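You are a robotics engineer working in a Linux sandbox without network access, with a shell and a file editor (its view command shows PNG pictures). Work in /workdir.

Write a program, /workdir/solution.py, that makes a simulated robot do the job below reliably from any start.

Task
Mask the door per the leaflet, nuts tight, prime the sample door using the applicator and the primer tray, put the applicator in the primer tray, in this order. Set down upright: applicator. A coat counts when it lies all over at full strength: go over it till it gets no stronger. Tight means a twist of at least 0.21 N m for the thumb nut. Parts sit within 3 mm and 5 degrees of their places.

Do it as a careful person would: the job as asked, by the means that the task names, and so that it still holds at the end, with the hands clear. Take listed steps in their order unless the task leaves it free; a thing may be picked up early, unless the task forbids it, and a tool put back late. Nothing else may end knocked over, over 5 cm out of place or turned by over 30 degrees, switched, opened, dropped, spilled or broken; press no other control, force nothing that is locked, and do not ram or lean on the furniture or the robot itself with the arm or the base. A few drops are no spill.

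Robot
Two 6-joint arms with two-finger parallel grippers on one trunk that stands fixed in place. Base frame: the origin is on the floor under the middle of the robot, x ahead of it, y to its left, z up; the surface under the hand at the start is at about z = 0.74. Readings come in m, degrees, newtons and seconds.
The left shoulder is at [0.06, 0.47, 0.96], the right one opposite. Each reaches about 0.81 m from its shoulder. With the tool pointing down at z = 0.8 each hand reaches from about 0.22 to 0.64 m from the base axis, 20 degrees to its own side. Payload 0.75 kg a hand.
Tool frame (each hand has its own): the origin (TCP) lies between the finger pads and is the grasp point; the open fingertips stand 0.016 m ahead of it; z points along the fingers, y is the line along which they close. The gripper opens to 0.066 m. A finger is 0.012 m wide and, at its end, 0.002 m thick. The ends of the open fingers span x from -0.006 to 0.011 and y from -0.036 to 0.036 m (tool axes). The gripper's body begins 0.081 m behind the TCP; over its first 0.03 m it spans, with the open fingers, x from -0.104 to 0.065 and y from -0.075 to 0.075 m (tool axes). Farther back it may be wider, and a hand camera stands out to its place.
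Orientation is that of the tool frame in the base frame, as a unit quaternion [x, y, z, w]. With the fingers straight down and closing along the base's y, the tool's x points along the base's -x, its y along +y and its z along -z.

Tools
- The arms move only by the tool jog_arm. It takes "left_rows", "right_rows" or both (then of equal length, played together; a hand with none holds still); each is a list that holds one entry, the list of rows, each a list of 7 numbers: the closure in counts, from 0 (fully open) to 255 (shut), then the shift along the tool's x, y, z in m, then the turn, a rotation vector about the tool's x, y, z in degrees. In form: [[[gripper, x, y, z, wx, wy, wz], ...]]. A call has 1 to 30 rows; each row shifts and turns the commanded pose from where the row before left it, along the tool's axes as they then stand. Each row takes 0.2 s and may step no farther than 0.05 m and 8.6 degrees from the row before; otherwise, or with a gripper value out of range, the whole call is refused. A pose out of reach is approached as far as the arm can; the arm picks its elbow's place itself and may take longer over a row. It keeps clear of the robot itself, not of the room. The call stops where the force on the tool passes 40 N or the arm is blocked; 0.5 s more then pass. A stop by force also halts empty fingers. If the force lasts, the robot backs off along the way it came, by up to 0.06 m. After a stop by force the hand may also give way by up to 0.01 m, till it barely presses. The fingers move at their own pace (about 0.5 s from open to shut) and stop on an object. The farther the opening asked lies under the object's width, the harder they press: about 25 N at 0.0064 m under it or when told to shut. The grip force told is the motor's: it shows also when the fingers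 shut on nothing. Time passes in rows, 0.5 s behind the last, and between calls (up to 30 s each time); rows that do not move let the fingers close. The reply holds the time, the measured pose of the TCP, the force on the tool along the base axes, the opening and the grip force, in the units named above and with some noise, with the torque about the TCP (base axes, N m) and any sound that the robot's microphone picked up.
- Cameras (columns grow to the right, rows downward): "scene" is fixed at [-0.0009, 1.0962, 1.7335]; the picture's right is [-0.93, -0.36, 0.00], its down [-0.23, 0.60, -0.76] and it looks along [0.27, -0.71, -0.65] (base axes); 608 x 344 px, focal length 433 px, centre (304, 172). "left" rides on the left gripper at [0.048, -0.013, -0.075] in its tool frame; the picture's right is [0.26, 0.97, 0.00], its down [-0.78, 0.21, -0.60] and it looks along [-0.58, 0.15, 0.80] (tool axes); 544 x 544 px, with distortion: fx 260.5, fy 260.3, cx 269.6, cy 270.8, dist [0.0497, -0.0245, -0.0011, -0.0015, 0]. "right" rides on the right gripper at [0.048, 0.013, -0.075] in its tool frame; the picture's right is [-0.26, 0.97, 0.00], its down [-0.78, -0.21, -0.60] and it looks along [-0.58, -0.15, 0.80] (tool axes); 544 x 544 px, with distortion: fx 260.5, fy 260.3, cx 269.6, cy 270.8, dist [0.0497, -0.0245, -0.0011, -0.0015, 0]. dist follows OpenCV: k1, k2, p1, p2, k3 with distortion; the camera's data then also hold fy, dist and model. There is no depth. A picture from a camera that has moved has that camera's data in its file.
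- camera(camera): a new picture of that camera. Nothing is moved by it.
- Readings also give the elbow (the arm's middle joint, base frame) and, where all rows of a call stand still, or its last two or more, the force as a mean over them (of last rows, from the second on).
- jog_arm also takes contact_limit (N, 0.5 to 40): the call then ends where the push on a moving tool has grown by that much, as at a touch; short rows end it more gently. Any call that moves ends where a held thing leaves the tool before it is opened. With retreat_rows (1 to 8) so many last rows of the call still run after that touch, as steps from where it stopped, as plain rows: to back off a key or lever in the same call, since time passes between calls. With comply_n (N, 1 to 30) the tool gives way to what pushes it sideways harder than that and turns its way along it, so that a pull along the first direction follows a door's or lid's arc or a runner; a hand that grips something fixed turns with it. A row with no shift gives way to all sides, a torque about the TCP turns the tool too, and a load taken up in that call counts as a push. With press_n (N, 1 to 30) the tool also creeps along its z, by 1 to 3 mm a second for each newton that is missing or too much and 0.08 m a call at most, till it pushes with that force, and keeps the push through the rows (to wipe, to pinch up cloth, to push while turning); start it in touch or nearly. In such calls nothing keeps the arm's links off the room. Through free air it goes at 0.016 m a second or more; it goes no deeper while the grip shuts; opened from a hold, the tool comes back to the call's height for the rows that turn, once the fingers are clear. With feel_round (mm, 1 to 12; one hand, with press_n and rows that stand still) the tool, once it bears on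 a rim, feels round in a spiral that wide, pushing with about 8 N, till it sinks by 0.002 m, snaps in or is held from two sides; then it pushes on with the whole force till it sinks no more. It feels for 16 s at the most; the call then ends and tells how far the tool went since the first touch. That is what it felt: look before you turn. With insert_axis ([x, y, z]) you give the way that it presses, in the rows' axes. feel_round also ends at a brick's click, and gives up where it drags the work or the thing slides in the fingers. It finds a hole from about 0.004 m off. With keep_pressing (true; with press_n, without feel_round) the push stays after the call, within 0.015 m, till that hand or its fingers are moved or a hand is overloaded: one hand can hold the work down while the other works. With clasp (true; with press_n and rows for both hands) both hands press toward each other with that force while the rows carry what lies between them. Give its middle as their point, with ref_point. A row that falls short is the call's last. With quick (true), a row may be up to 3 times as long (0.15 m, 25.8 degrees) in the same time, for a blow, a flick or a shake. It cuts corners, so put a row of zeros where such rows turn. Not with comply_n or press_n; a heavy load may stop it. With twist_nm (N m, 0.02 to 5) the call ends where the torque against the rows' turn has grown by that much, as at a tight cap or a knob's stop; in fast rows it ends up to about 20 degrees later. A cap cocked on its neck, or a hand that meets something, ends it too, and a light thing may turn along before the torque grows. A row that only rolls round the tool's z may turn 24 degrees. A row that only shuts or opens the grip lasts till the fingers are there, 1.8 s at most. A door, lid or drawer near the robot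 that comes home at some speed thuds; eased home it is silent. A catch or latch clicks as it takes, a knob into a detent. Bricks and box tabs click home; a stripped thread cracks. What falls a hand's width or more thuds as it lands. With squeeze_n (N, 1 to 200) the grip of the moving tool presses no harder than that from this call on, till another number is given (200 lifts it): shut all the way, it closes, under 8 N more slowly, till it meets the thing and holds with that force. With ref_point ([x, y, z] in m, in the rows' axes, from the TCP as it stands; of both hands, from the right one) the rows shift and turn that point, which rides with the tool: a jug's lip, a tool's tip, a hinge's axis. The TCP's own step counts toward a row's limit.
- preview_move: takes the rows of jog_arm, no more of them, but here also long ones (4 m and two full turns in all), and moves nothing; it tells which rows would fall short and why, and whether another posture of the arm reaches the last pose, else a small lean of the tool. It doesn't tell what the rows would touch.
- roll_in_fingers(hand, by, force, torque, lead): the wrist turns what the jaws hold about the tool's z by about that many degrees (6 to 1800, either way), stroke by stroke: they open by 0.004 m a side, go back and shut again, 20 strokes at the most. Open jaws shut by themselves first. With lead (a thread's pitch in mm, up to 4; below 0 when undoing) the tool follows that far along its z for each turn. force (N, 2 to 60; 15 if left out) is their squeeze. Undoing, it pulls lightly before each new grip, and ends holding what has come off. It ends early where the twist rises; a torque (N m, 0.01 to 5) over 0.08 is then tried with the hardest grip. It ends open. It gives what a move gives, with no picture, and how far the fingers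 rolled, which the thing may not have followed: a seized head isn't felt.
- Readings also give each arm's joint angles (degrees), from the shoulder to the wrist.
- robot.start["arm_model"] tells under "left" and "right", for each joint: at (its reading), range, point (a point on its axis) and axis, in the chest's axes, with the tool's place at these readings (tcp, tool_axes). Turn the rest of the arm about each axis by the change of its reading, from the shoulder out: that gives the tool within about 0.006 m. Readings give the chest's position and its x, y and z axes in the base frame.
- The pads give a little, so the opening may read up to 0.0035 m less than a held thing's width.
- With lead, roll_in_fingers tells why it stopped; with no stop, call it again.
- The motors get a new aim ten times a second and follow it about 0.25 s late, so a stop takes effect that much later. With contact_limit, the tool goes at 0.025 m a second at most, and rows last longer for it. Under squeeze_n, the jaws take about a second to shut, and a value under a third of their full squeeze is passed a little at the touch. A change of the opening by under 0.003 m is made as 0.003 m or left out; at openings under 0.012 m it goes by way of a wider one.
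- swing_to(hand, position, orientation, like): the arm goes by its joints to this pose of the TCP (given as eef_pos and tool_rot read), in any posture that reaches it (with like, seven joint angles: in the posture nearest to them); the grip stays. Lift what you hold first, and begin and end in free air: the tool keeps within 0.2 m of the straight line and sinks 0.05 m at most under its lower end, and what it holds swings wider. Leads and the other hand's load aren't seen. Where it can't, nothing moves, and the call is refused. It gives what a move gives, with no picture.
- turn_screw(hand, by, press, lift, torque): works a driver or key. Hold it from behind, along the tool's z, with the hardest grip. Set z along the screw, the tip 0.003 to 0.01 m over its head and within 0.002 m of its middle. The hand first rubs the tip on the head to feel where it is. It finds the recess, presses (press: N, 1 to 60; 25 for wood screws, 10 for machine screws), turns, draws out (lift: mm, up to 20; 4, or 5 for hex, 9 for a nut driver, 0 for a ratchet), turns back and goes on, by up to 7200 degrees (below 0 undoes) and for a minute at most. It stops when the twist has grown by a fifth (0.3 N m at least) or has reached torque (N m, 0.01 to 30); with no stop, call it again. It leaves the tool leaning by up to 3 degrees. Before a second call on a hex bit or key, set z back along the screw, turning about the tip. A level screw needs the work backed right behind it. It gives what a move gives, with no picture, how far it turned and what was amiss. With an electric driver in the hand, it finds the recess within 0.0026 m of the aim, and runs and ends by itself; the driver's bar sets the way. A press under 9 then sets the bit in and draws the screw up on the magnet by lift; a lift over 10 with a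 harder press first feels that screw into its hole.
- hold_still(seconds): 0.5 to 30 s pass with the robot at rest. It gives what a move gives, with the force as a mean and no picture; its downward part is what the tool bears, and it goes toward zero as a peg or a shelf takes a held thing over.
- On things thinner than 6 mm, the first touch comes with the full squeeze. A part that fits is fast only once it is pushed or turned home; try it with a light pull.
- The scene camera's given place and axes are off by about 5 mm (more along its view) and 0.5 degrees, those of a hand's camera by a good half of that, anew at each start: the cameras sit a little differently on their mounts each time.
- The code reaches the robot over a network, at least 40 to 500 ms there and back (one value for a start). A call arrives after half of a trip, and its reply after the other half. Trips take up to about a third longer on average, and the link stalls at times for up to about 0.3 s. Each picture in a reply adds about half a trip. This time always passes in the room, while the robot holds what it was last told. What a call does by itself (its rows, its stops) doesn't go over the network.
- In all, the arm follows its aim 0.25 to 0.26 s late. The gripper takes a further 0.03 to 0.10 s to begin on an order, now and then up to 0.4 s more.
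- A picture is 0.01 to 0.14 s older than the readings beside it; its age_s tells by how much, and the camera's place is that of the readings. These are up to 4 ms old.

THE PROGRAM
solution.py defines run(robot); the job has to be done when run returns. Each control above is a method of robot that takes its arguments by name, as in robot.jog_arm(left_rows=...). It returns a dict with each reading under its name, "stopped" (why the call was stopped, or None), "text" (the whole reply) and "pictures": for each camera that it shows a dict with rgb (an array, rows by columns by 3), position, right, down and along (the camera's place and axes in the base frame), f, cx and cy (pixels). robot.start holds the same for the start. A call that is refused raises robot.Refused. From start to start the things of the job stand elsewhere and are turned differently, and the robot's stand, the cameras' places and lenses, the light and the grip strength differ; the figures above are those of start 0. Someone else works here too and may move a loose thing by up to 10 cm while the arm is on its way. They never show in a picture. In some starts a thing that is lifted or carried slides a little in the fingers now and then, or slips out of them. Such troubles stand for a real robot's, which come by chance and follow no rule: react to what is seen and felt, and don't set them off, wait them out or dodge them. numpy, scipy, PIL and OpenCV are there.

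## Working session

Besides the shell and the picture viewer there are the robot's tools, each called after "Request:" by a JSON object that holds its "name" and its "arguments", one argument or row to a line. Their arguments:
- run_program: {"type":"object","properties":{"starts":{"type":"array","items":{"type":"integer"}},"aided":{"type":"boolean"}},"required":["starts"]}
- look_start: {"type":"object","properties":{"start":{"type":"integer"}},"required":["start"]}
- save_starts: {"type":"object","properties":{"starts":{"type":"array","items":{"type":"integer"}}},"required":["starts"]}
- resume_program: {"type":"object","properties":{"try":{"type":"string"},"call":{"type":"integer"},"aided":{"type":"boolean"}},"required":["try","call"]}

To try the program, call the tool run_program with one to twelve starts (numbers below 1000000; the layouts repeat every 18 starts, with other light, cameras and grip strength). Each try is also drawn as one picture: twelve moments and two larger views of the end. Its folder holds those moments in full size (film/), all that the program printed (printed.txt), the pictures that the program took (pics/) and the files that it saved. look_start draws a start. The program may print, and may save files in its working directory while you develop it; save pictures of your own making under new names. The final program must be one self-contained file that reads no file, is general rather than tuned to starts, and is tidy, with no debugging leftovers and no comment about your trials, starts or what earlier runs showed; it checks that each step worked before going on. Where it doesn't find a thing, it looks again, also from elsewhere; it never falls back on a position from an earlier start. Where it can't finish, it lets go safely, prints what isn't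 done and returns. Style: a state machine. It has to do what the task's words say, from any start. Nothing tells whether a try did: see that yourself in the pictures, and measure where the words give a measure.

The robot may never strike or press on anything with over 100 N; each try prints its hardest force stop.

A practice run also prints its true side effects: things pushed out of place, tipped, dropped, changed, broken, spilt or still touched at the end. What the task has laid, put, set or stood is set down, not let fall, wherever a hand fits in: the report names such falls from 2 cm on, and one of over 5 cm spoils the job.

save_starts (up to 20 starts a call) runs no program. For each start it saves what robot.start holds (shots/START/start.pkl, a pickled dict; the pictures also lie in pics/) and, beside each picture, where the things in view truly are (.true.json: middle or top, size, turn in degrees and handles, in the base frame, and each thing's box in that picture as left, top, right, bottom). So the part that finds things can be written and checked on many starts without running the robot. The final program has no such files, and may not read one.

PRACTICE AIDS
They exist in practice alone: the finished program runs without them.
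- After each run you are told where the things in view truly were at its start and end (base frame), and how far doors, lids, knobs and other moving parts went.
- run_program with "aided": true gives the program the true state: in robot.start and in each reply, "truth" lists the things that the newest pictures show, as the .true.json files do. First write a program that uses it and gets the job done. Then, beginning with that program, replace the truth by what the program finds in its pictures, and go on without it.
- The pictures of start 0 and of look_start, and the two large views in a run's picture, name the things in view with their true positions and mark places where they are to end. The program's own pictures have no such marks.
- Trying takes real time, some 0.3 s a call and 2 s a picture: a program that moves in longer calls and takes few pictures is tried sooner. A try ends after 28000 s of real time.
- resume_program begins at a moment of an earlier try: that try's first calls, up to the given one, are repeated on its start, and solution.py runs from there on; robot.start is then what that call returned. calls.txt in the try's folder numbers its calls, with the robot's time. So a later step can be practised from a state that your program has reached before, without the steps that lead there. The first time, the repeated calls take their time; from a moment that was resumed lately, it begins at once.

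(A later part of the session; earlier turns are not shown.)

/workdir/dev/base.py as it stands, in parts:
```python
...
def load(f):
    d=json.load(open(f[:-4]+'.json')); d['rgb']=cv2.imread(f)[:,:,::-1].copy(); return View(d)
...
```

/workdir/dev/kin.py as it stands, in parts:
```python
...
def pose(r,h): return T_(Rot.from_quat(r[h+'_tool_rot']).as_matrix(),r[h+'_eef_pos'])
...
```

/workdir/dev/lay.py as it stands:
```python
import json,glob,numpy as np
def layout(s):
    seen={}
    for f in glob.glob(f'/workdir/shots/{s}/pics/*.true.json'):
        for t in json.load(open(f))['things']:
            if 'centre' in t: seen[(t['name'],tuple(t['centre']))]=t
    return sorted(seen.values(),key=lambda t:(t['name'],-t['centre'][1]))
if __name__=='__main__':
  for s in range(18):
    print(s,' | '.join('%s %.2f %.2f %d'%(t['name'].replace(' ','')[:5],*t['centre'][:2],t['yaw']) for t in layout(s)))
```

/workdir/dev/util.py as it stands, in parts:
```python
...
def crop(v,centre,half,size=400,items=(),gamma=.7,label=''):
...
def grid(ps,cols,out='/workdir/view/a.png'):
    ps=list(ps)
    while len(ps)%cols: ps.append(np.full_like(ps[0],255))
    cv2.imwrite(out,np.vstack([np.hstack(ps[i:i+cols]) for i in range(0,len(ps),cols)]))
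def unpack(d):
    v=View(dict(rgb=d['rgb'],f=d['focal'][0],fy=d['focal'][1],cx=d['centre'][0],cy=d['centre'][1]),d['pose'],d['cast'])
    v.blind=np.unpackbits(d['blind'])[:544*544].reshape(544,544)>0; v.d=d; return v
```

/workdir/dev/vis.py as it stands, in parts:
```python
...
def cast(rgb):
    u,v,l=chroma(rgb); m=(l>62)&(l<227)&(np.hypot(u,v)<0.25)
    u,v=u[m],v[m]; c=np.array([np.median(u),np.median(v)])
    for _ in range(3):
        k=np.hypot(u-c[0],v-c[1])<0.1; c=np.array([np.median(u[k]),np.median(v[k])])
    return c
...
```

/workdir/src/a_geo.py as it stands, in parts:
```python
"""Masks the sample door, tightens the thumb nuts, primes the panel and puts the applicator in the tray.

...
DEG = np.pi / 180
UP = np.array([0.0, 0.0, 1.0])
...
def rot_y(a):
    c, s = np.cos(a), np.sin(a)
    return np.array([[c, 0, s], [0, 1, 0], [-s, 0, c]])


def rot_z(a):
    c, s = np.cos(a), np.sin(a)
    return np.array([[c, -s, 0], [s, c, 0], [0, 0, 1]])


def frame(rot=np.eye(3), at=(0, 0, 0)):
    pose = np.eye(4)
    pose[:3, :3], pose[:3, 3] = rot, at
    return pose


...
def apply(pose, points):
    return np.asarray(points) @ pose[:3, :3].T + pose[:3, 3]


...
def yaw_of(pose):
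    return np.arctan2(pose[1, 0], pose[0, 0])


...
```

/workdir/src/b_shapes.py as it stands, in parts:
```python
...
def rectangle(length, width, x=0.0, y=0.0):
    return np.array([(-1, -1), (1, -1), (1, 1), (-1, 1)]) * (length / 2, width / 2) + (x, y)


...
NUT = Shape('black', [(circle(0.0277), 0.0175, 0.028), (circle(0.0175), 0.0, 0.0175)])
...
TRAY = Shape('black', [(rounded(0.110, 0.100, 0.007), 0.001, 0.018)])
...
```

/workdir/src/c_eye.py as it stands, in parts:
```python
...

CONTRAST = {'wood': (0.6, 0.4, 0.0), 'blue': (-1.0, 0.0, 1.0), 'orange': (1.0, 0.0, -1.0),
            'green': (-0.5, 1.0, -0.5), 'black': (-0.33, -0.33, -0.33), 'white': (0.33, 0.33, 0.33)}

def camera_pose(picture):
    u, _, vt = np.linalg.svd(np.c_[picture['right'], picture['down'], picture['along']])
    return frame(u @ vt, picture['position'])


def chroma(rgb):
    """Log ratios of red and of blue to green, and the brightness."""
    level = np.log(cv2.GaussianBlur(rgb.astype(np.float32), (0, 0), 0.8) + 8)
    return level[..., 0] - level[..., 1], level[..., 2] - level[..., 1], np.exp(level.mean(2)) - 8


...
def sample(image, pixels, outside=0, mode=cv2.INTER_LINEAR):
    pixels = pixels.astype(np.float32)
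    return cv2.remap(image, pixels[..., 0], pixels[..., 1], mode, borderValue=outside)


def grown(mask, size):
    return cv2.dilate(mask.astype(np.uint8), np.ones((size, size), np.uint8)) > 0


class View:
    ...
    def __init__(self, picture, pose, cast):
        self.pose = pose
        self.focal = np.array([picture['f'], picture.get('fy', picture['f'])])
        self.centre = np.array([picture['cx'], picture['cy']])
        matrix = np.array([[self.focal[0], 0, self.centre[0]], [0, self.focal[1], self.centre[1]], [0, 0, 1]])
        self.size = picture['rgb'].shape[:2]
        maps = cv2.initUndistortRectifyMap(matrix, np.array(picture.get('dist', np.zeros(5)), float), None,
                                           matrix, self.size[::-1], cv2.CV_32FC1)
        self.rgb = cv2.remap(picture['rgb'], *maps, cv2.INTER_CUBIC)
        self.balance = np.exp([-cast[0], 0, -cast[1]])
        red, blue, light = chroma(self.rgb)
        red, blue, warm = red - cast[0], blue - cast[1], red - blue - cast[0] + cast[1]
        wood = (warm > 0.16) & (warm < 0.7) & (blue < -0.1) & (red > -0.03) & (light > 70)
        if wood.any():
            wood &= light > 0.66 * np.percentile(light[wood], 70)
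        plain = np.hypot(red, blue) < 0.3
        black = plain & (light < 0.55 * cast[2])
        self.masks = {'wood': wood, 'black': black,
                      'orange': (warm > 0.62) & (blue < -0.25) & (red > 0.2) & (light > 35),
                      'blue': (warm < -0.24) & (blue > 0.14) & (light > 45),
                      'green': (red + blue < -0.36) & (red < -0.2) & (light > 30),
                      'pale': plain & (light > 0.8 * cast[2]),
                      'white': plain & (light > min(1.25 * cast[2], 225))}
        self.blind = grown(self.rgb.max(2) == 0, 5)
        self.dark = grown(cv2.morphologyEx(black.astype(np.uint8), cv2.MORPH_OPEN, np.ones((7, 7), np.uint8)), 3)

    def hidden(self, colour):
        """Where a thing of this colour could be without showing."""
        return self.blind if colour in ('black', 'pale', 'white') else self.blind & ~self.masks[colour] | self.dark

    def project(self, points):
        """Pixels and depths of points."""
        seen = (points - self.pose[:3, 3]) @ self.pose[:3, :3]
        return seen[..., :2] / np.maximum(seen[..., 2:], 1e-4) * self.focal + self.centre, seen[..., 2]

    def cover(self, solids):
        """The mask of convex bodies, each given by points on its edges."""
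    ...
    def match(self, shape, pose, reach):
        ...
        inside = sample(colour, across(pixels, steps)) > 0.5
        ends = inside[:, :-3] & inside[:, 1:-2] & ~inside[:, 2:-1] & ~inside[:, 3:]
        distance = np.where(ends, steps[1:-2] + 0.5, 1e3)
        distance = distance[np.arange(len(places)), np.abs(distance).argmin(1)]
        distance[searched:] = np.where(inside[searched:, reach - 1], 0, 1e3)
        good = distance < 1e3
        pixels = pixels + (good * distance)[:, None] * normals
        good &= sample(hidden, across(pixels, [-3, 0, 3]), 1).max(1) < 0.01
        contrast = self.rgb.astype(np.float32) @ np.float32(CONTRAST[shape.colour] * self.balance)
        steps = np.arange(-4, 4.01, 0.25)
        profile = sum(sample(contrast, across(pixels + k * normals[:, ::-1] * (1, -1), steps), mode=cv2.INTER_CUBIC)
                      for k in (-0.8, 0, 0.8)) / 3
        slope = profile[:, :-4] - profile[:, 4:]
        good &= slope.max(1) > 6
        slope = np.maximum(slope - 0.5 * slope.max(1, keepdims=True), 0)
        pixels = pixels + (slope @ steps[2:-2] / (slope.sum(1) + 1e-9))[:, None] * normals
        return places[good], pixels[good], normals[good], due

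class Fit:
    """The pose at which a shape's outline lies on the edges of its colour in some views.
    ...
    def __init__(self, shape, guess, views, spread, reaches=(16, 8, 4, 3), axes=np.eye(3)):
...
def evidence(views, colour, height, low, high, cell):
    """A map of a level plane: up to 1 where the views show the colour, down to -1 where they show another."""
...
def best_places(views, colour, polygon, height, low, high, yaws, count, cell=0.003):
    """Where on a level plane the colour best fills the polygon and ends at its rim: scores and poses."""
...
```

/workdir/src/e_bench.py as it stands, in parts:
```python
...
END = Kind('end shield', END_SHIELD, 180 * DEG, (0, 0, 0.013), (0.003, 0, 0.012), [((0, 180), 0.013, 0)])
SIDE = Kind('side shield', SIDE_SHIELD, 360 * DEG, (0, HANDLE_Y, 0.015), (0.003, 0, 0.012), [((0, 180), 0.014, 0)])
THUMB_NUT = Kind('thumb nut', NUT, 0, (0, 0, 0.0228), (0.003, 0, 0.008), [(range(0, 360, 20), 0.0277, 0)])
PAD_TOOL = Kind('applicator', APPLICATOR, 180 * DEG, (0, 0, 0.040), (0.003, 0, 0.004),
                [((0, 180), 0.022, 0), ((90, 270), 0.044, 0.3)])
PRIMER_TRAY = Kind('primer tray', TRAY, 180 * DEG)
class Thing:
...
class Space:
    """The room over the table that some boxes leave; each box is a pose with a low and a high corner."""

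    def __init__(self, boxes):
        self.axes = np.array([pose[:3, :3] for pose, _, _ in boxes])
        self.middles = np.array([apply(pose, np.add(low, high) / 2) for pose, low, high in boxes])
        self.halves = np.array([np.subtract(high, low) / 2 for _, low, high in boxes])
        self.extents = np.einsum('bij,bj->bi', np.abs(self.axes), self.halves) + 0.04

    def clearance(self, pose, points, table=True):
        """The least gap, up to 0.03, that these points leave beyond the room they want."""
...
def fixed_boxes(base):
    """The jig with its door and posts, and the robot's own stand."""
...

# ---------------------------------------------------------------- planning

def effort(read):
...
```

View /workdir/view/a.png

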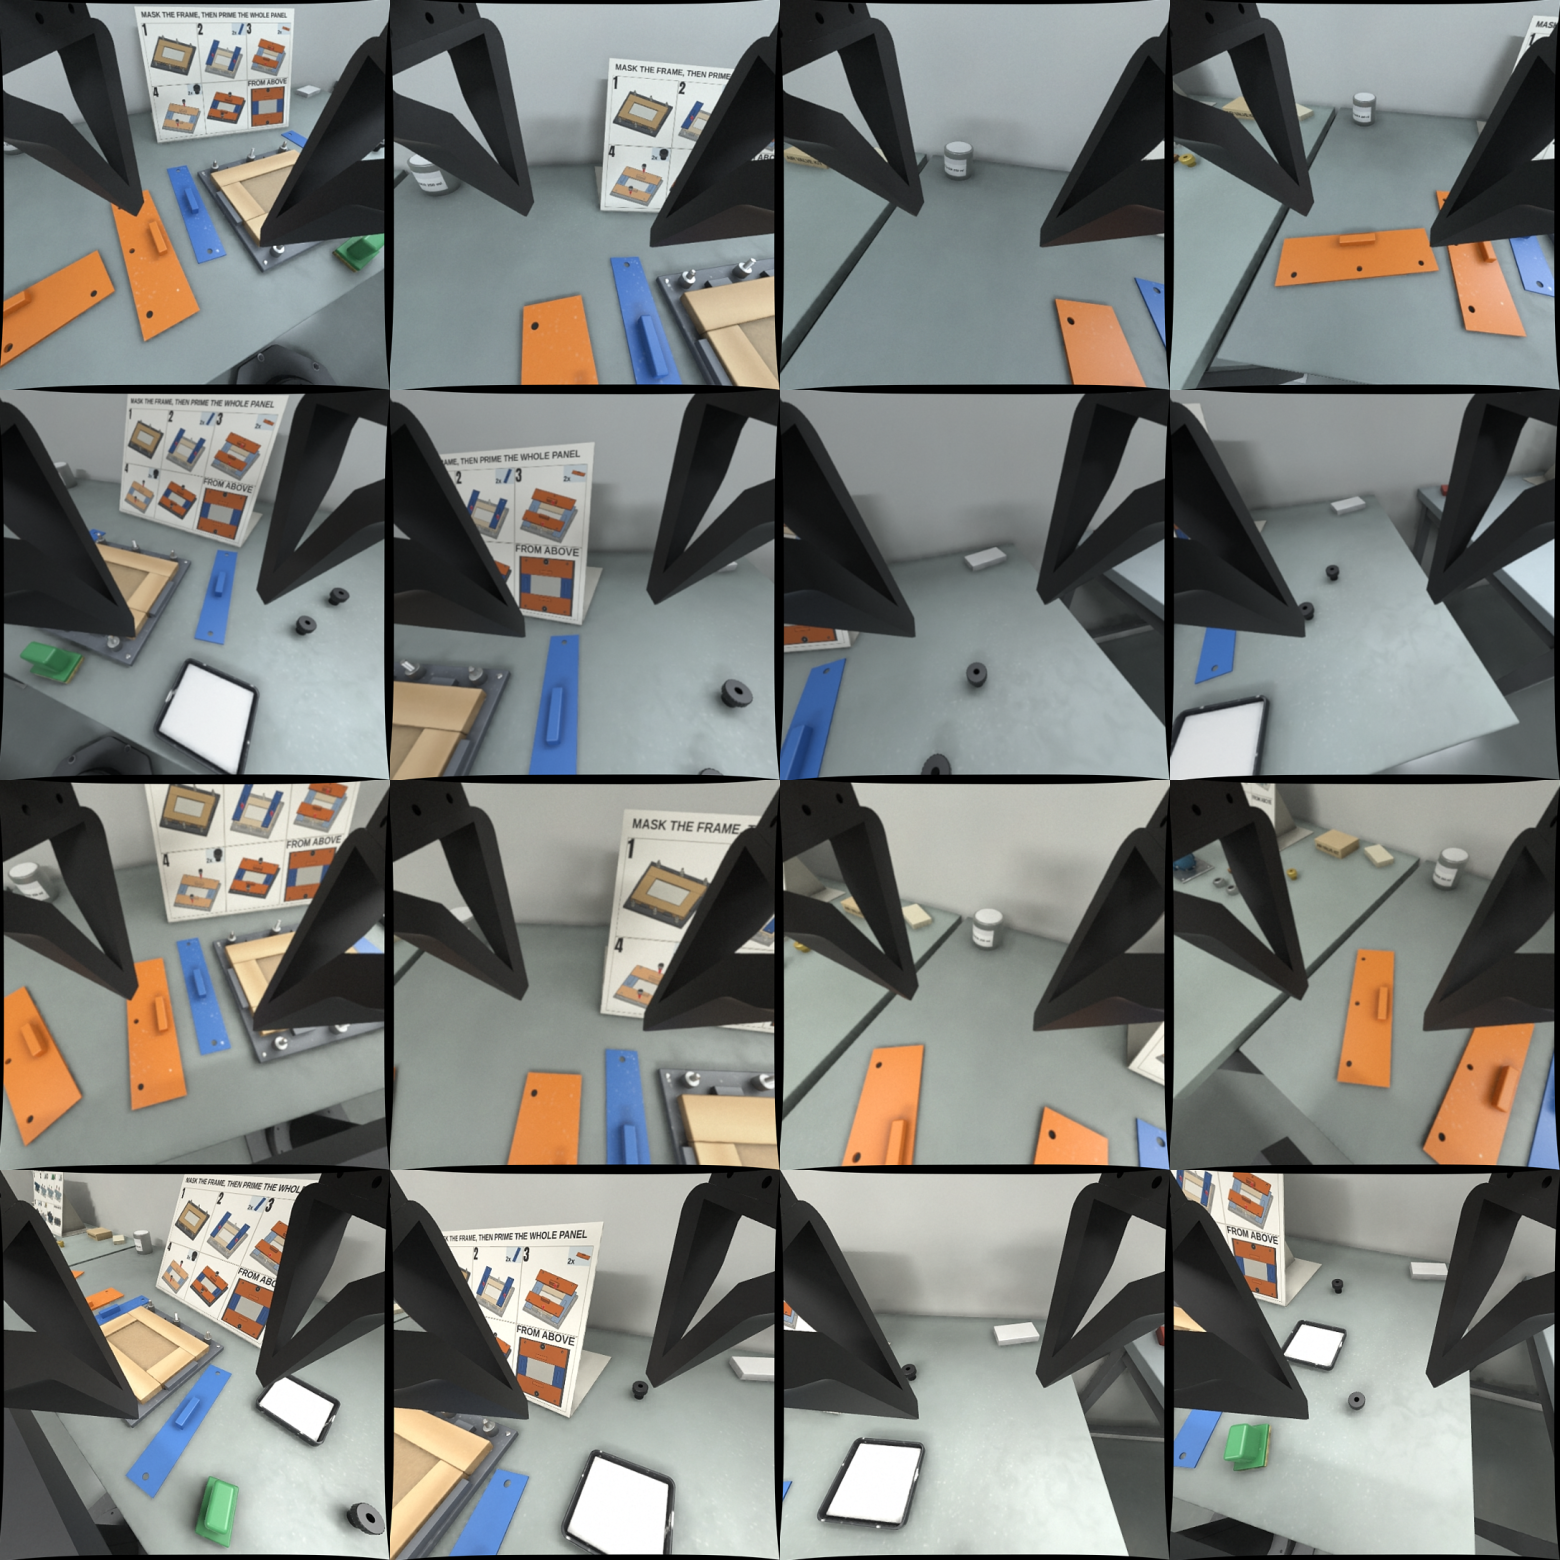

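```bash
cd /workdir/dev; cat > t12.py <<'E'
from util import *
ims=[]
for s in (0,2,5,17):
    L=pickle.load(open(f'../runs/010_start{s}/log.pkl','rb')); V=[unpack(d) for d in L['views']]
    row=[]
    for col,h in (('white',.006),('pale',.006),('black',.023),('orange',.006)):
        e=evidence(V,col,h,(-.3,-.7),(.5,.7),.0036); row.append(cv2.cvtColor(((e[::-1,::-1]+1)*127).astype(np.uint8),cv2.COLOR_GRAY2BGR))
    ims+=row
grid(ims,4)
E
python t12.py
```

```text
(no output)
```

View /workdir/view/a.png

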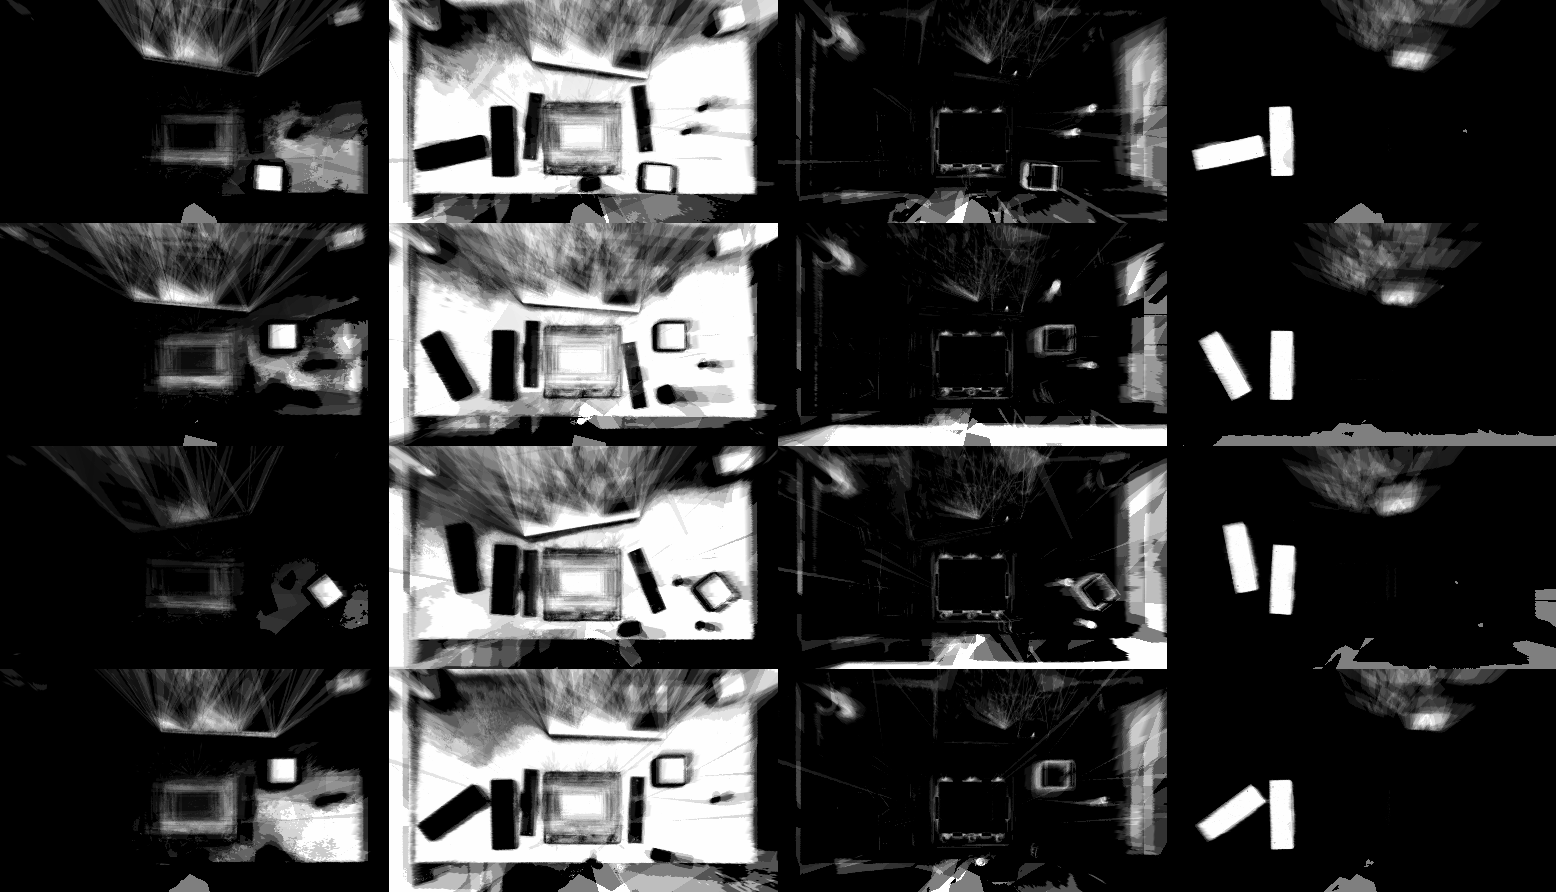

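```bash
cd /workdir; python - <<'E'
p='src/e_bench.py'; s=open(p).read()
s=s.replace('''# ---------------------------------------------------------------- planning
''','''# ---------------------------------------------------------------- finding

TABLE_LOW, TABLE_HIGH = np.array([-0.22, -0.60]), np.array([0.40, 0.68])


def filled(shape, pose, views):
    """The share of a shape's visible area that has its colour."""
    right = total = 0
    for view in views:
        area = ~grown(~view.cover([apply(pose, s) for s in shape.solids]), 3) & ~view.hidden(shape.colour)
        colour = view.masks[shape.colour] | (shape is TRAY and view.masks['pale'])
        right, total = right + (area & colour).sum(), total + area.sum()
    return right / max(total, 1)


def refit(kind, guess, views, reaches=(16, 8, 4, 3)):
    """The fit of a thing that rests near this pose, or None if the views do not show it there."""
    fit = Fit(kind.shape, guess, views, [0.02, 0.02, 0.001, 0.005, 0.005, 0.2 if kind.period else 1e-4], reaches)
    fit.fill = filled(kind.shape, fit.pose, views)
    return fit if fit.count >= 12 and fit.share > 0.35 and fit.fill > 0.75 else None


def clearest(views, point, count):
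    """The nearest views that show this point."""
    def shows(view):
        pixel, depth = view.project(point)
        return depth > 0.05 and sample(view.blind.astype(np.float32), pixel[None, None], 1)[0, 0] < 0.5

    return sorted(filter(shows, views), key=lambda view: np.linalg.norm(view.pose[:3, 3] - point))[:count]


def locate(kind, views, others, low=TABLE_LOW, high=TABLE_HIGH, floor=0.0):
    """Fits of the things of a kind that the views show standing on a floor, apart from the others; best first."""
    colour, (polygon, _, level) = kind.shape.colour, kind.shape.prisms[0]
    if kind is PRIMER_TRAY:
        colour, polygon, level = 'pale', rectangle(0.094, 0.084), 0.007
    yaws = np.arange(0, 180, 4) * DEG if kind.period else [0.0]
    fits = []
    for score, guess in best_places(views, colour, polygon, floor + level, low, high, yaws, 4 if kind.period else 12):
        near = clearest(views, apply(guess, (floor + level) * UP), 5)
        if score > 0.25 and near and others.clearance(guess, np.array([[0, 0, floor + 0.005, 0]]), False) > 0:
            turns = np.arange(0, max(kind.period, 1) - 0.1, np.pi / 2 if kind is PRIMER_TRAY else np.pi)
            tried = [refit(kind, guess @ frame(rot_z(turn), floor * UP), near) for turn in turns]
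            fit = max(filter(None, tried), key=lambda fit: fit.count, default=None)
            if fit and all(np.linalg.norm(fit.pose[:3, 3] - other.pose[:3, 3]) > 0.02 for other in fits):
                fits.append(fit)
    return sorted(fits, key=lambda fit: -fit.share * fit.fill)


def leaflet_boxes(views):
    """The leaflet leans back from the pale strip at its foot."""
    _, foot = best_places(views, 'pale', rectangle(0.012, 0.42), 0.006, (0.15, -0.42), (0.36, 0.42),
                          np.arange(-20, 21, 2) * DEG, 1)[0]
    return [(foot @ frame(rot_y(27 * DEG)), (-0.012, -0.23, 0), (0.1, 0.23, 0.31))]


# ---------------------------------------------------------------- planning
''')
open(p,'w').write(s)
E
cat > dev/t13.py <<'E'
from util import *
from e_bench import *
from lay import layout
import e_bench
for s in (0,2,5,17):
    L=pickle.load(open(f'../runs/010_start{s}/log.pkl','rb')); V=[unpack(d) for d in L['views']]; T=layout(s); door=[t for t in T if t['name']=='sample door'][0]['centre']
    boxes=fixed_boxes(L['base']); lb=leaflet_boxes(V); print(s,'leaflet',lb[0][0][:2,3],yaw_of(lb[0][0])/DEG,[(np.subtract(t['centre'],door),t['yaw']) for t in T if t['name']=='leaflet']); boxes+=lb
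    for k,n in ((SIDE,2),(END,2),(PAD_TOOL,1),(PRIMER_TRAY,1),(THUMB_NUT,2)):
        t0=time.time(); F=locate(k,V,Space(boxes))
        for f in F:
            tt=min([t for t in T if t['name']==k.name],key=lambda t:np.linalg.norm(np.subtract(t['centre'],door)[:2]-f.pose[:2,3]))
            print('  ',k.name,f.pose[:3,3],'err',np.round((f.pose[:2,3]-np.subtract(tt['centre'],door)[:2])*1000,1),'yaw %.1f/%d n %d share %.2f fill %.2f'%(yaw_of(f.pose)/DEG,tt['yaw'],f.count,f.share,f.fill),'%.1fs'%(time.time()-t0))
        for f in F[:n]: boxes+=Thing(k,f.pose).boxes()
E
cd dev; python t13.py
```

```text
0 leaflet [ 0.261 -0.024] -7.999999999999998 []
   side shield [-0.05   0.479  0.   ] err [0.1 0.5] yaw 103.0/103 n 930 share 0.88 fill 1.00 2.6s
   side shield [-0.007  0.289 -0.001] err [0.6 0.2] yaw 1.8/2 n 971 share 0.87 fill 1.00 2.6s
   end shield [ 0.077 -0.219 -0.   ] err [ 0.6 -0.5] yaw 6.9/97 n 633 share 0.94 fill 1.00 2.2s
   end shield [ 0.048  0.183 -0.   ] err [-0.3  0.4] yaw 173.8/-96 n 552 share 0.90 fill 1.00 2.2s
   applicator [-0.161 -0.028 -0.001] err [0.3 0.6] yaw 96.7/97 n 160 share 0.75 fill 0.99 1.4s
   primer tray [-0.139 -0.265 -0.   ] err [ 0.  -1.8] yaw 86.5/86 n 383 share 0.65 fill 0.95 2.0s
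2 leaflet [0.207 0.009] -4.000000000000001 [(array([0.294, 0.   , 0.112]), -95.0)]
   side shield [-0.013  0.494 -0.001] err [0.3 1.5] yaw 29.3/29 n 734 share 0.84 fill 1.00 2.5s
   side shield [-0.012  0.289 -0.001] err [-0.6  0.6] yaw -0.9/-1 n 589 share 0.76 fill 0.99 2.5s
   side shield [-0.041  0.289 -0.001] err [-29.7   1. ] yaw -1.0/-1 n 444 share 0.55 fill 0.91 2.5s
   side shield [ 0.027  0.288 -0.   ] err [37.9  0.1] yaw 179.1/-1 n 380 share 0.50 fill 0.89 2.5s
   end shield [-0.047 -0.187  0.   ] err [ 0.3 -0.3] yaw 10.3/-80 n 672 share 0.97 fill 1.00 2.2s
   end shield [0.03 0.19 0.  ] err [0.1 0.5] yaw -1.7/-92 n 742 share 0.94 fill 1.00 2.2s
   end shield [-0.075 -0.192  0.001] err [-27.9  -5.4] yaw 10.3/-80 n 477 share 0.76 fill 0.93 2.2s
   applicator [-0.115 -0.303 -0.001] err [0.4 0.1] yaw 23.4/23 n 342 share 0.85 fill 0.99 1.5s
   primer tray [ 0.091 -0.315 -0.001] err [ 0.7 -0.1] yaw 89.7/-90 n 388 share 0.65 fill 0.96 2.0s
   thumb nut [ 0.274 -0.302 -0.   ] err [ 1.1 -0.9] yaw 0.0/-67 n 179 share 0.95 fill 1.00 1.0s
5 leaflet [0.219 0.006] 10.0 [(array([0.307, 0.02 , 0.112]), -80.0)]
   side shield [ 0.021  0.287 -0.001] err [1.6 0.7] yaw -3.4/-3 n 674 share 0.83 fill 0.99 2.6s
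   side shield [ 0.1    0.439 -0.001] err [2.5 1.2] yaw 11.0/11 n 704 share 0.82 fill 1.00 2.6s
   side shield [ 0.049  0.285 -0.001] err [30.5 -1. ] yaw -3.4/-3 n 402 share 0.54 fill 0.93 2.6s
   side shield [-0.008  0.288 -0.001] err [-27.4   2.3] yaw -3.4/-3 n 519 share 0.53 fill 0.86 2.6s
   end shield [ 0.017 -0.234  0.001] err [ 0.7 -0. ] yaw 22.2/-68 n 621 share 0.97 fill 1.00 2.3s
   end shield [0.008 0.196 0.   ] err [0.1 0.4] yaw -0.7/-91 n 740 share 0.89 fill 1.00 2.3s
   applicator [-0.155 -0.175 -0.001] err [0.2 0.2] yaw 98.7/-81 n 323 share 0.94 fill 1.00 1.4s
   primer tray [-0.025 -0.47  -0.   ] err [-0.8 -0.6] yaw 38.1/-142 n 408 share 0.70 fill 0.93 1.8s
   primer tray [-0.106 -0.681 -0.001] err [ -81.8 -211.8] yaw 179.9/-142 n 162 share 0.48 fill 0.98 1.8s
   thumb nut [-0.142 -0.429  0.001] err [-0.3  0.5] yaw -0.0/-176 n 125 share 0.93 fill 0.97 1.0s
17 leaflet [ 0.27  -0.087] -2.0 []
   side shield [-0.018  0.477 -0.002] err [0.9 4.1] yaw -53.7/-54 n 799 share 0.83 fill 1.00 2.4s
   side shield [-0.023  0.289 -0.001] err [0.9 1.2] yaw 1.5/2 n 645 share 0.74 fill 0.98 2.4s
   side shield [-0.077  0.288 -0.001] err [-53.1  -0.3] yaw 1.6/2 n 285 share 0.50 fill 0.82 2.4s
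   end shield [ 0.022  0.198 -0.   ] err [0.9 0.3] yaw 176.3/-94 n 756 share 0.91 fill 1.00 2.2s
   end shield [-0.005 -0.195  0.   ] err [ 0.  -0.2] yaw 177.2/-93 n 839 share 0.91 fill 0.96 2.2s
   applicator [-0.169 -0.283 -0.001] err [0.6 0.8] yaw 77.6/77 n 347 share 0.85 fill 1.00 1.5s
   primer tray [ 0.13  -0.313 -0.001] err [ 0.1 -0.6] yaw 89.4/-90 n 322 share 0.63 fill 0.96 1.8s
```

```bash
cd /workdir/dev; cat > t14.py <<'E'
from util import *
from e_bench import *
from lay import layout
ims=[]
for s in (0,2,5,17):
    L=pickle.load(open(f'../runs/010_start{s}/log.pkl','rb')); V=[unpack(d) for d in L['views']]; T=layout(s); door=[t for t in T if t['name']=='sample door'][0]['centre']
    P=[np.subtract(t['centre'],door)[:2] for t in T if t['name']=='thumb nut']; print(s,P)
    for sc,g in best_places(V,'black',NUT.prisms[0][0],.023,TABLE_LOW,TABLE_HIGH,[0.],14): print('   %.2f'%sc,g[:2,3],'*' if min(np.linalg.norm(g[:2,3]-p) for p in P)<.015 else '')
    for p in P[:2]:
        for v in clearest(V,np.r_[p,.02],3):
            c=crop(v,np.r_[p,.014],.04,190,gamma=1); rgb=v.rgb; v.rgb=np.dstack([v.masks['black'],v.masks['black'],v.blind]).astype(np.uint8)*255; ims+=[c,crop(v,np.r_[p,.014],.04,190,label='%d'%v.d['cast'][2])]; v.rgb=rgb
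grid(ims,6)
E
python t14.py
```

```text
0 [array([ 0.027, -0.376]), array([ 0.113, -0.433])]
   0.59 [ 0.11  -0.429] *
   0.52 [ 0.026 -0.369] *
   0.34 [-0.157 -0.186] 
   0.33 [-0.1   -0.585] 
   0.32 [ 0.215 -0.588] 
   0.30 [ 0.236 -0.588] 
   0.29 [ 0.257 -0.588] 
   0.29 [ 0.02  -0.351] 
   0.26 [0.374 0.456] 
   0.25 [-0.115 -0.192] 
   0.25 [-0.172 -0.297] 
   0.24 [ 0.275 -0.591] 
   0.24 [-0.118 -0.588] 
   0.23 [0.386 0.471] 
2 [array([ 0.273, -0.301]), array([-0.009, -0.434])]
   0.64 [ 0.275 -0.303] *
   0.44 [ 0.269 -0.585] 
   0.41 [-0.01  -0.426] *
   0.37 [ 0.287 -0.588] 
   0.37 [ 0.254 -0.573] 
   0.34 [ 0.26  -0.291] 
   0.30 [ 0.305 -0.591] 
   0.28 [0.368 0.45 ] 
   0.26 [ 0.338 -0.573] 
   0.24 [ 0.233 -0.57 ] 
   0.24 [ 0.35  -0.588] 
   0.23 [-0.022 -0.579] 
   0.22 [ 0.323 -0.588] 
   0.22 [0.389 0.486] 
5 [array([ 0.011, -0.348]), array([-0.142, -0.429])]
   0.77 [-0.142 -0.429] *
   0.66 [-0.205 -0.528] 
   0.65 [-0.193 -0.03 ] 
   0.57 [-0.205 -0.57 ] 
   0.57 [-0.205 -0.549] 
   0.54 [-0.208 -0.588] 
   0.54 [ 0.011 -0.345] *
   0.47 [ 0.275 -0.585] 
   0.45 [ 0.296 -0.585] 
   0.40 [-0.139 -0.411] 
   0.39 [ 0.314 -0.588] 
   0.37 [-0.208  0.06 ] 
   0.37 [ 0.257 -0.582] 
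   0.35 [-0.208 -0.018] 
17 [array([-0.193, -0.032])]
   0.63 [-0.193 -0.03 ] *
   0.39 [ 0.026 -0.468] 
   0.31 [ 0.242 -0.585] 
   0.30 [ 0.275 -0.585] 
   0.29 [ 0.293 -0.588] 
   0.29 [-0.046 -0.585] 
   0.28 [0.35  0.447] 
   0.28 [-0.007 -0.585] 
   0.27 [-0.025 -0.588] 
   0.22 [0.368 0.453] 
   0.22 [-0.088 -0.585] 
   0.22 [-0.064 -0.588] 
   0.20 [ 0.224 -0.582] 
   0.20 [ 0.086 -0.237] 
```

View /workdir/view/a.png

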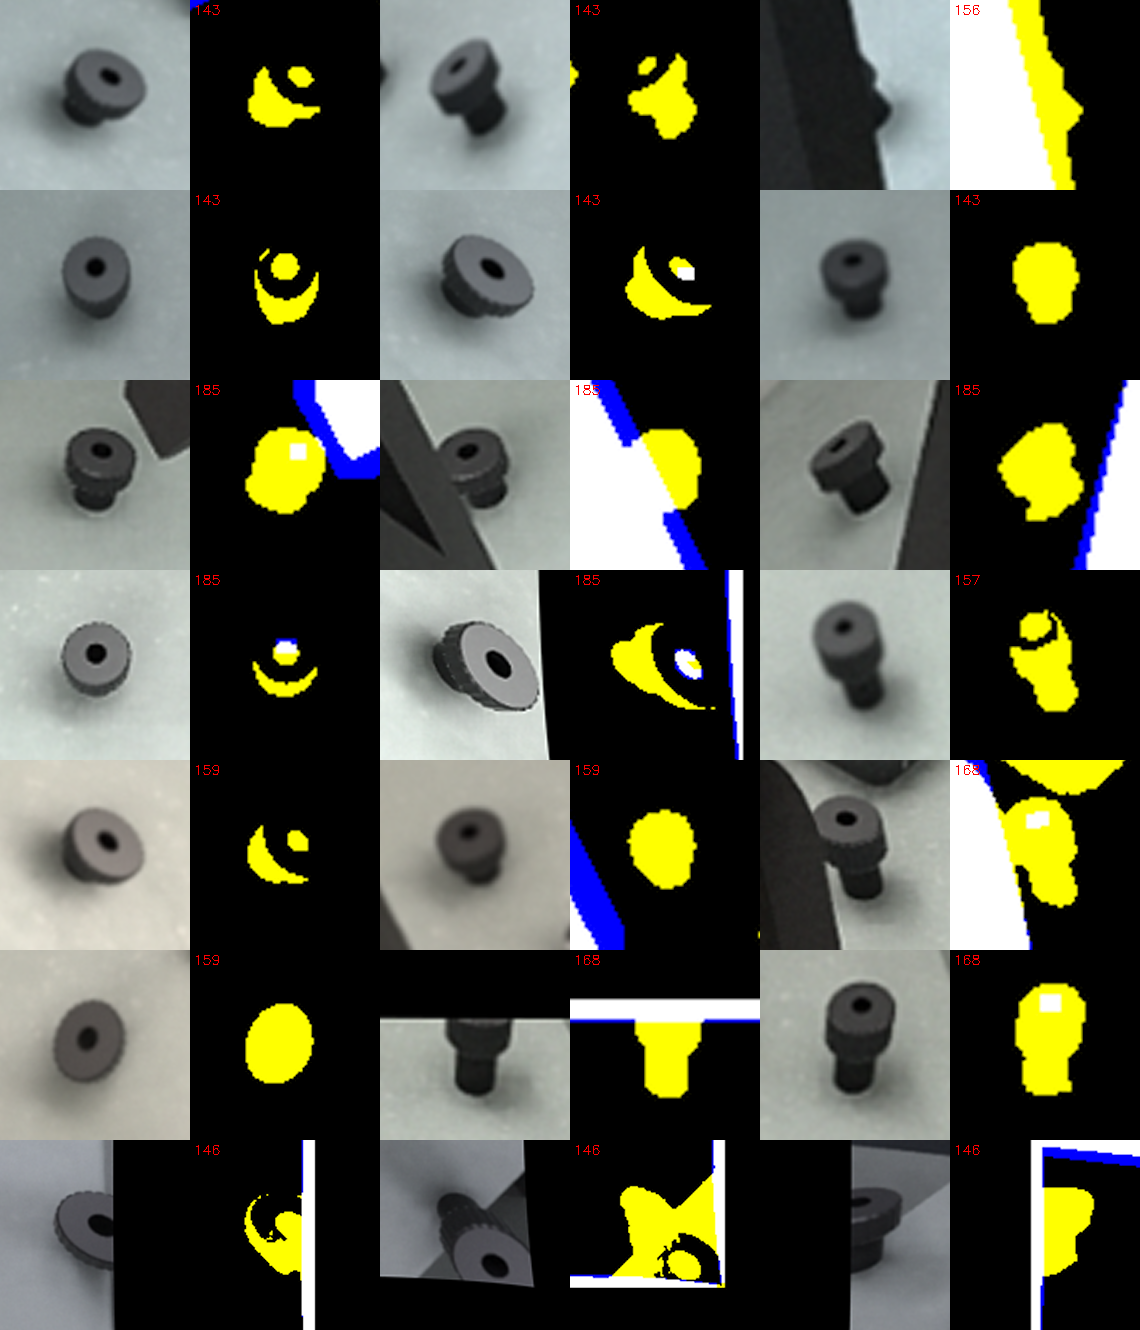

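```bash
cd /workdir; python - <<'E'
p='src/c_eye.py'; s=open(p).read()
a=s.index("CONTRAST = {"); b=s.index("def camera_pose")
s=s[:a]+s[b:]
a=s.index("        self.balance = np.exp"); b=s.index("    def hidden(")
s=s[:a]+'''        self.blind = grown(cv2.remap(np.ones(self.size, np.uint8), *maps, cv2.INTER_NEAREST) == 0, 7)
        balanced = self.rgb * np.float32(np.exp([-cast[0], 0, -cast[1]]))
        r, g, b = cv2.split(balanced)
        self.contrast = {'wood': 0.6 * r + 0.4 * g, 'blue': b - r, 'orange': r - b, 'green': g - (r + b) / 2,
                         'black': -balanced.max(2)}
        red, blue, light = chroma(self.rgb)
        red, blue, warm = red - cast[0], blue - cast[1], red - blue - cast[0] + cast[1]
        wood = (warm > 0.16) & (warm < 0.7) & (blue < -0.1) & (red > -0.03) & (light > 70)
        if wood.any():
            wood &= light > 0.66 * np.percentile(light[wood], 70)
        plain = np.hypot(red, blue) < 0.3
        value = cv2.GaussianBlur(balanced, (0, 0), 0.8).max(2)
        lit = np.float32(value > 0.65 * cast[2]) + 0.01
        around = cv2.blur(value * lit, (121, 121)) / cv2.blur(lit, (121, 121))
        self.masks = {'wood': wood,
                      'black': plain & (value < np.maximum(0.72 * around, 0.45 * cast[2])),
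                      'orange': (warm > 0.62) & (blue < -0.25) & (red > 0.2) & (light > 35),
                      'blue': (warm < -0.24) & (blue > 0.14) & (light > 45),
                      'green': (red + blue < -0.36) & (red < -0.2) & (light > 30),
                      'pale': plain & (light > 0.8 * cast[2])}
        self.dark = grown(~grown(~plain | (light > 58), 7), 9)

'''+s[b:]
s=s.replace("if colour in ('black', 'pale', 'white')","if colour in ('black', 'pale')")
s=s.replace("""        contrast = self.rgb.astype(np.float32) @ np.float32(CONTRAST[shape.colour] * self.balance)
""","""        contrast = self.contrast[shape.colour]
""")
open(p,'w').write(s)
p='src/e_bench.py'; s=open(p).read()
s=s.replace("""            fit = max(filter(None, tried), key=lambda fit: fit.count, default=None)
            if fit and all(np.linalg.norm(fit.pose[:3, 3] - other.pose[:3, 3]) > 0.02 for other in fits):
                fits.append(fit)
""","""            fit = max(filter(None, tried), key=lambda fit: fit.count, default=None)
            if fit:
                fits.append(fit)
                others = Space(others.boxes + Thing(kind, fit.pose).boxes())
""")
s=s.replace("""    def __init__(self, boxes):
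        self.axes""","""    def __init__(self, boxes):
        self.boxes = boxes
        self.axes""")
s=s.replace("np.array([-0.22, -0.60]), np.array([0.40, 0.68])","np.array([-0.23, -0.58]), np.array([0.40, 0.68])")
open(p,'w').write(s)
E
cd dev; sed -i "s/v.blind=np.unpackbits(d\['blind'\])\[:544\*544\].reshape(544,544)>0;/v.blind=np.unpackbits(d['blind'])[:544*544].reshape(544,544)>0; v.blind=grown(~grown(~v.blind,15),15)|(grown(d['rgb'].max(2)==0,7)\&~grown(~grown(np.pad(np.zeros((500,500),bool),22,constant_values=True),3),1));/" util.py; python t13.py | grep -v shield; python t14.py >/dev/null
```

```text
0 leaflet [ 0.261 -0.024] -7.999999999999998 []
   applicator [-0.161 -0.029  0.001] err [0.5 0.4] yaw 96.6/97 n 153 share 0.63 fill 0.99 1.3s
   applicator [-0.161 -0.027  0.   ] err [0.2 2.2] yaw 96.8/97 n 174 share 0.50 fill 0.96 1.3s
   applicator [-0.17  -0.04   0.001] err [ -8.9 -10.7] yaw 6.4/97 n 119 share 0.52 fill 0.78 1.3s
   primer tray [-0.139 -0.263 -0.001] err [0.2 0.1] yaw 86.5/86 n 282 share 0.48 fill 1.00 1.9s
   thumb nut [ 0.027 -0.376  0.   ] err [0.4 0.1] yaw -0.0/-41 n 152 share 0.85 fill 1.00 0.8s
   thumb nut [ 0.027 -0.376  0.   ] err [0.4 0.1] yaw -0.0/-41 n 152 share 0.85 fill 1.00 0.8s
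   thumb nut [ 0.114 -0.434 -0.   ] err [ 0.8 -1.2] yaw 0.0/-11 n 149 share 0.81 fill 0.99 0.8s
2 leaflet [0.207 0.009] -4.000000000000001 [(array([0.294, 0.   , 0.112]), -95.0)]
   applicator [-0.115 -0.303 -0.001] err [0.4 0.1] yaw 23.4/23 n 348 share 0.84 fill 0.99 1.3s
   primer tray [ 0.091 -0.315 -0.001] err [0.6 0.2] yaw 89.5/-90 n 337 share 0.57 fill 1.00 1.8s
   thumb nut [ 0.274 -0.302 -0.   ] err [ 1.3 -0.9] yaw -0.0/-67 n 156 share 0.84 fill 1.00 0.9s
   thumb nut [ 0.274 -0.302 -0.   ] err [ 1.1 -0.8] yaw -0.0/-67 n 141 share 0.84 fill 1.00 0.9s
5 leaflet [0.219 0.006] 10.0 [(array([0.307, 0.02 , 0.112]), -80.0)]
   applicator [-0.155 -0.175 -0.001] err [0.2 0.2] yaw 98.7/-81 n 323 share 0.94 fill 1.00 1.3s
   applicator [-0.155 -0.175 -0.   ] err [0.2 0.3] yaw 98.7/-81 n 344 share 0.94 fill 0.99 1.3s
   primer tray [-0.025 -0.463  0.002] err [-0.8  6. ] yaw 127.3/-142 n 360 share 0.62 fill 1.00 1.7s
   primer tray [-0.092 -0.686 -0.002] err [ -67.9 -216.9] yaw 89.9/-142 n 163 share 0.48 fill 1.00 1.7s
   thumb nut [-0.142 -0.428  0.   ] err [-0.4  0.6] yaw 0.0/-176 n 116 share 0.85 fill 1.00 0.7s
   thumb nut [ 0.011 -0.347  0.001] err [0.1 0.8] yaw 0.0/-111 n 136 share 0.75 fill 1.00 0.7s
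17 leaflet [ 0.27  -0.087] -2.0 []
   applicator [-0.169 -0.283 -0.   ] err [0.9 1.1] yaw 77.3/77 n 404 share 0.87 fill 0.99 1.4s
   applicator [-0.169 -0.283 -0.001] err [0.6 0.8] yaw 77.6/77 n 347 share 0.85 fill 1.00 1.4s
   applicator [-0.169 -0.283 -0.001] err [0.6 0.8] yaw 77.6/77 n 347 share 0.85 fill 1.00 1.4s
   applicator [-0.169 -0.283 -0.001] err [0.6 0.8] yaw 77.6/77 n 347 share 0.85 fill 1.00 1.4s
   primer tray [ 0.128 -0.313 -0.   ] err [-2.5 -0.5] yaw 90.4/-90 n 302 share 0.52 fill 1.00 1.8s
   primer tray [-0.135 -0.681 -0.003] err [-265.1 -369.4] yaw 179.7/-90 n 225 share 0.45 fill 0.96 1.8s
   thumb nut [ 0.031 -0.479 -0.   ] err [ 223.8 -447.4] yaw 0.0/-104 n 162 share 0.90 fill 0.98 0.8s
   thumb nut [ 0.031 -0.479  0.   ] err [ 223.8 -447.4] yaw 0.0/-104 n 125 share 0.87 fill 0.98 0.8s
   thumb nut [-0.193 -0.032  0.001] err [-0.1  0.3] yaw -0.0/-104 n 56 share 0.74 fill 0.97 0.8s
```

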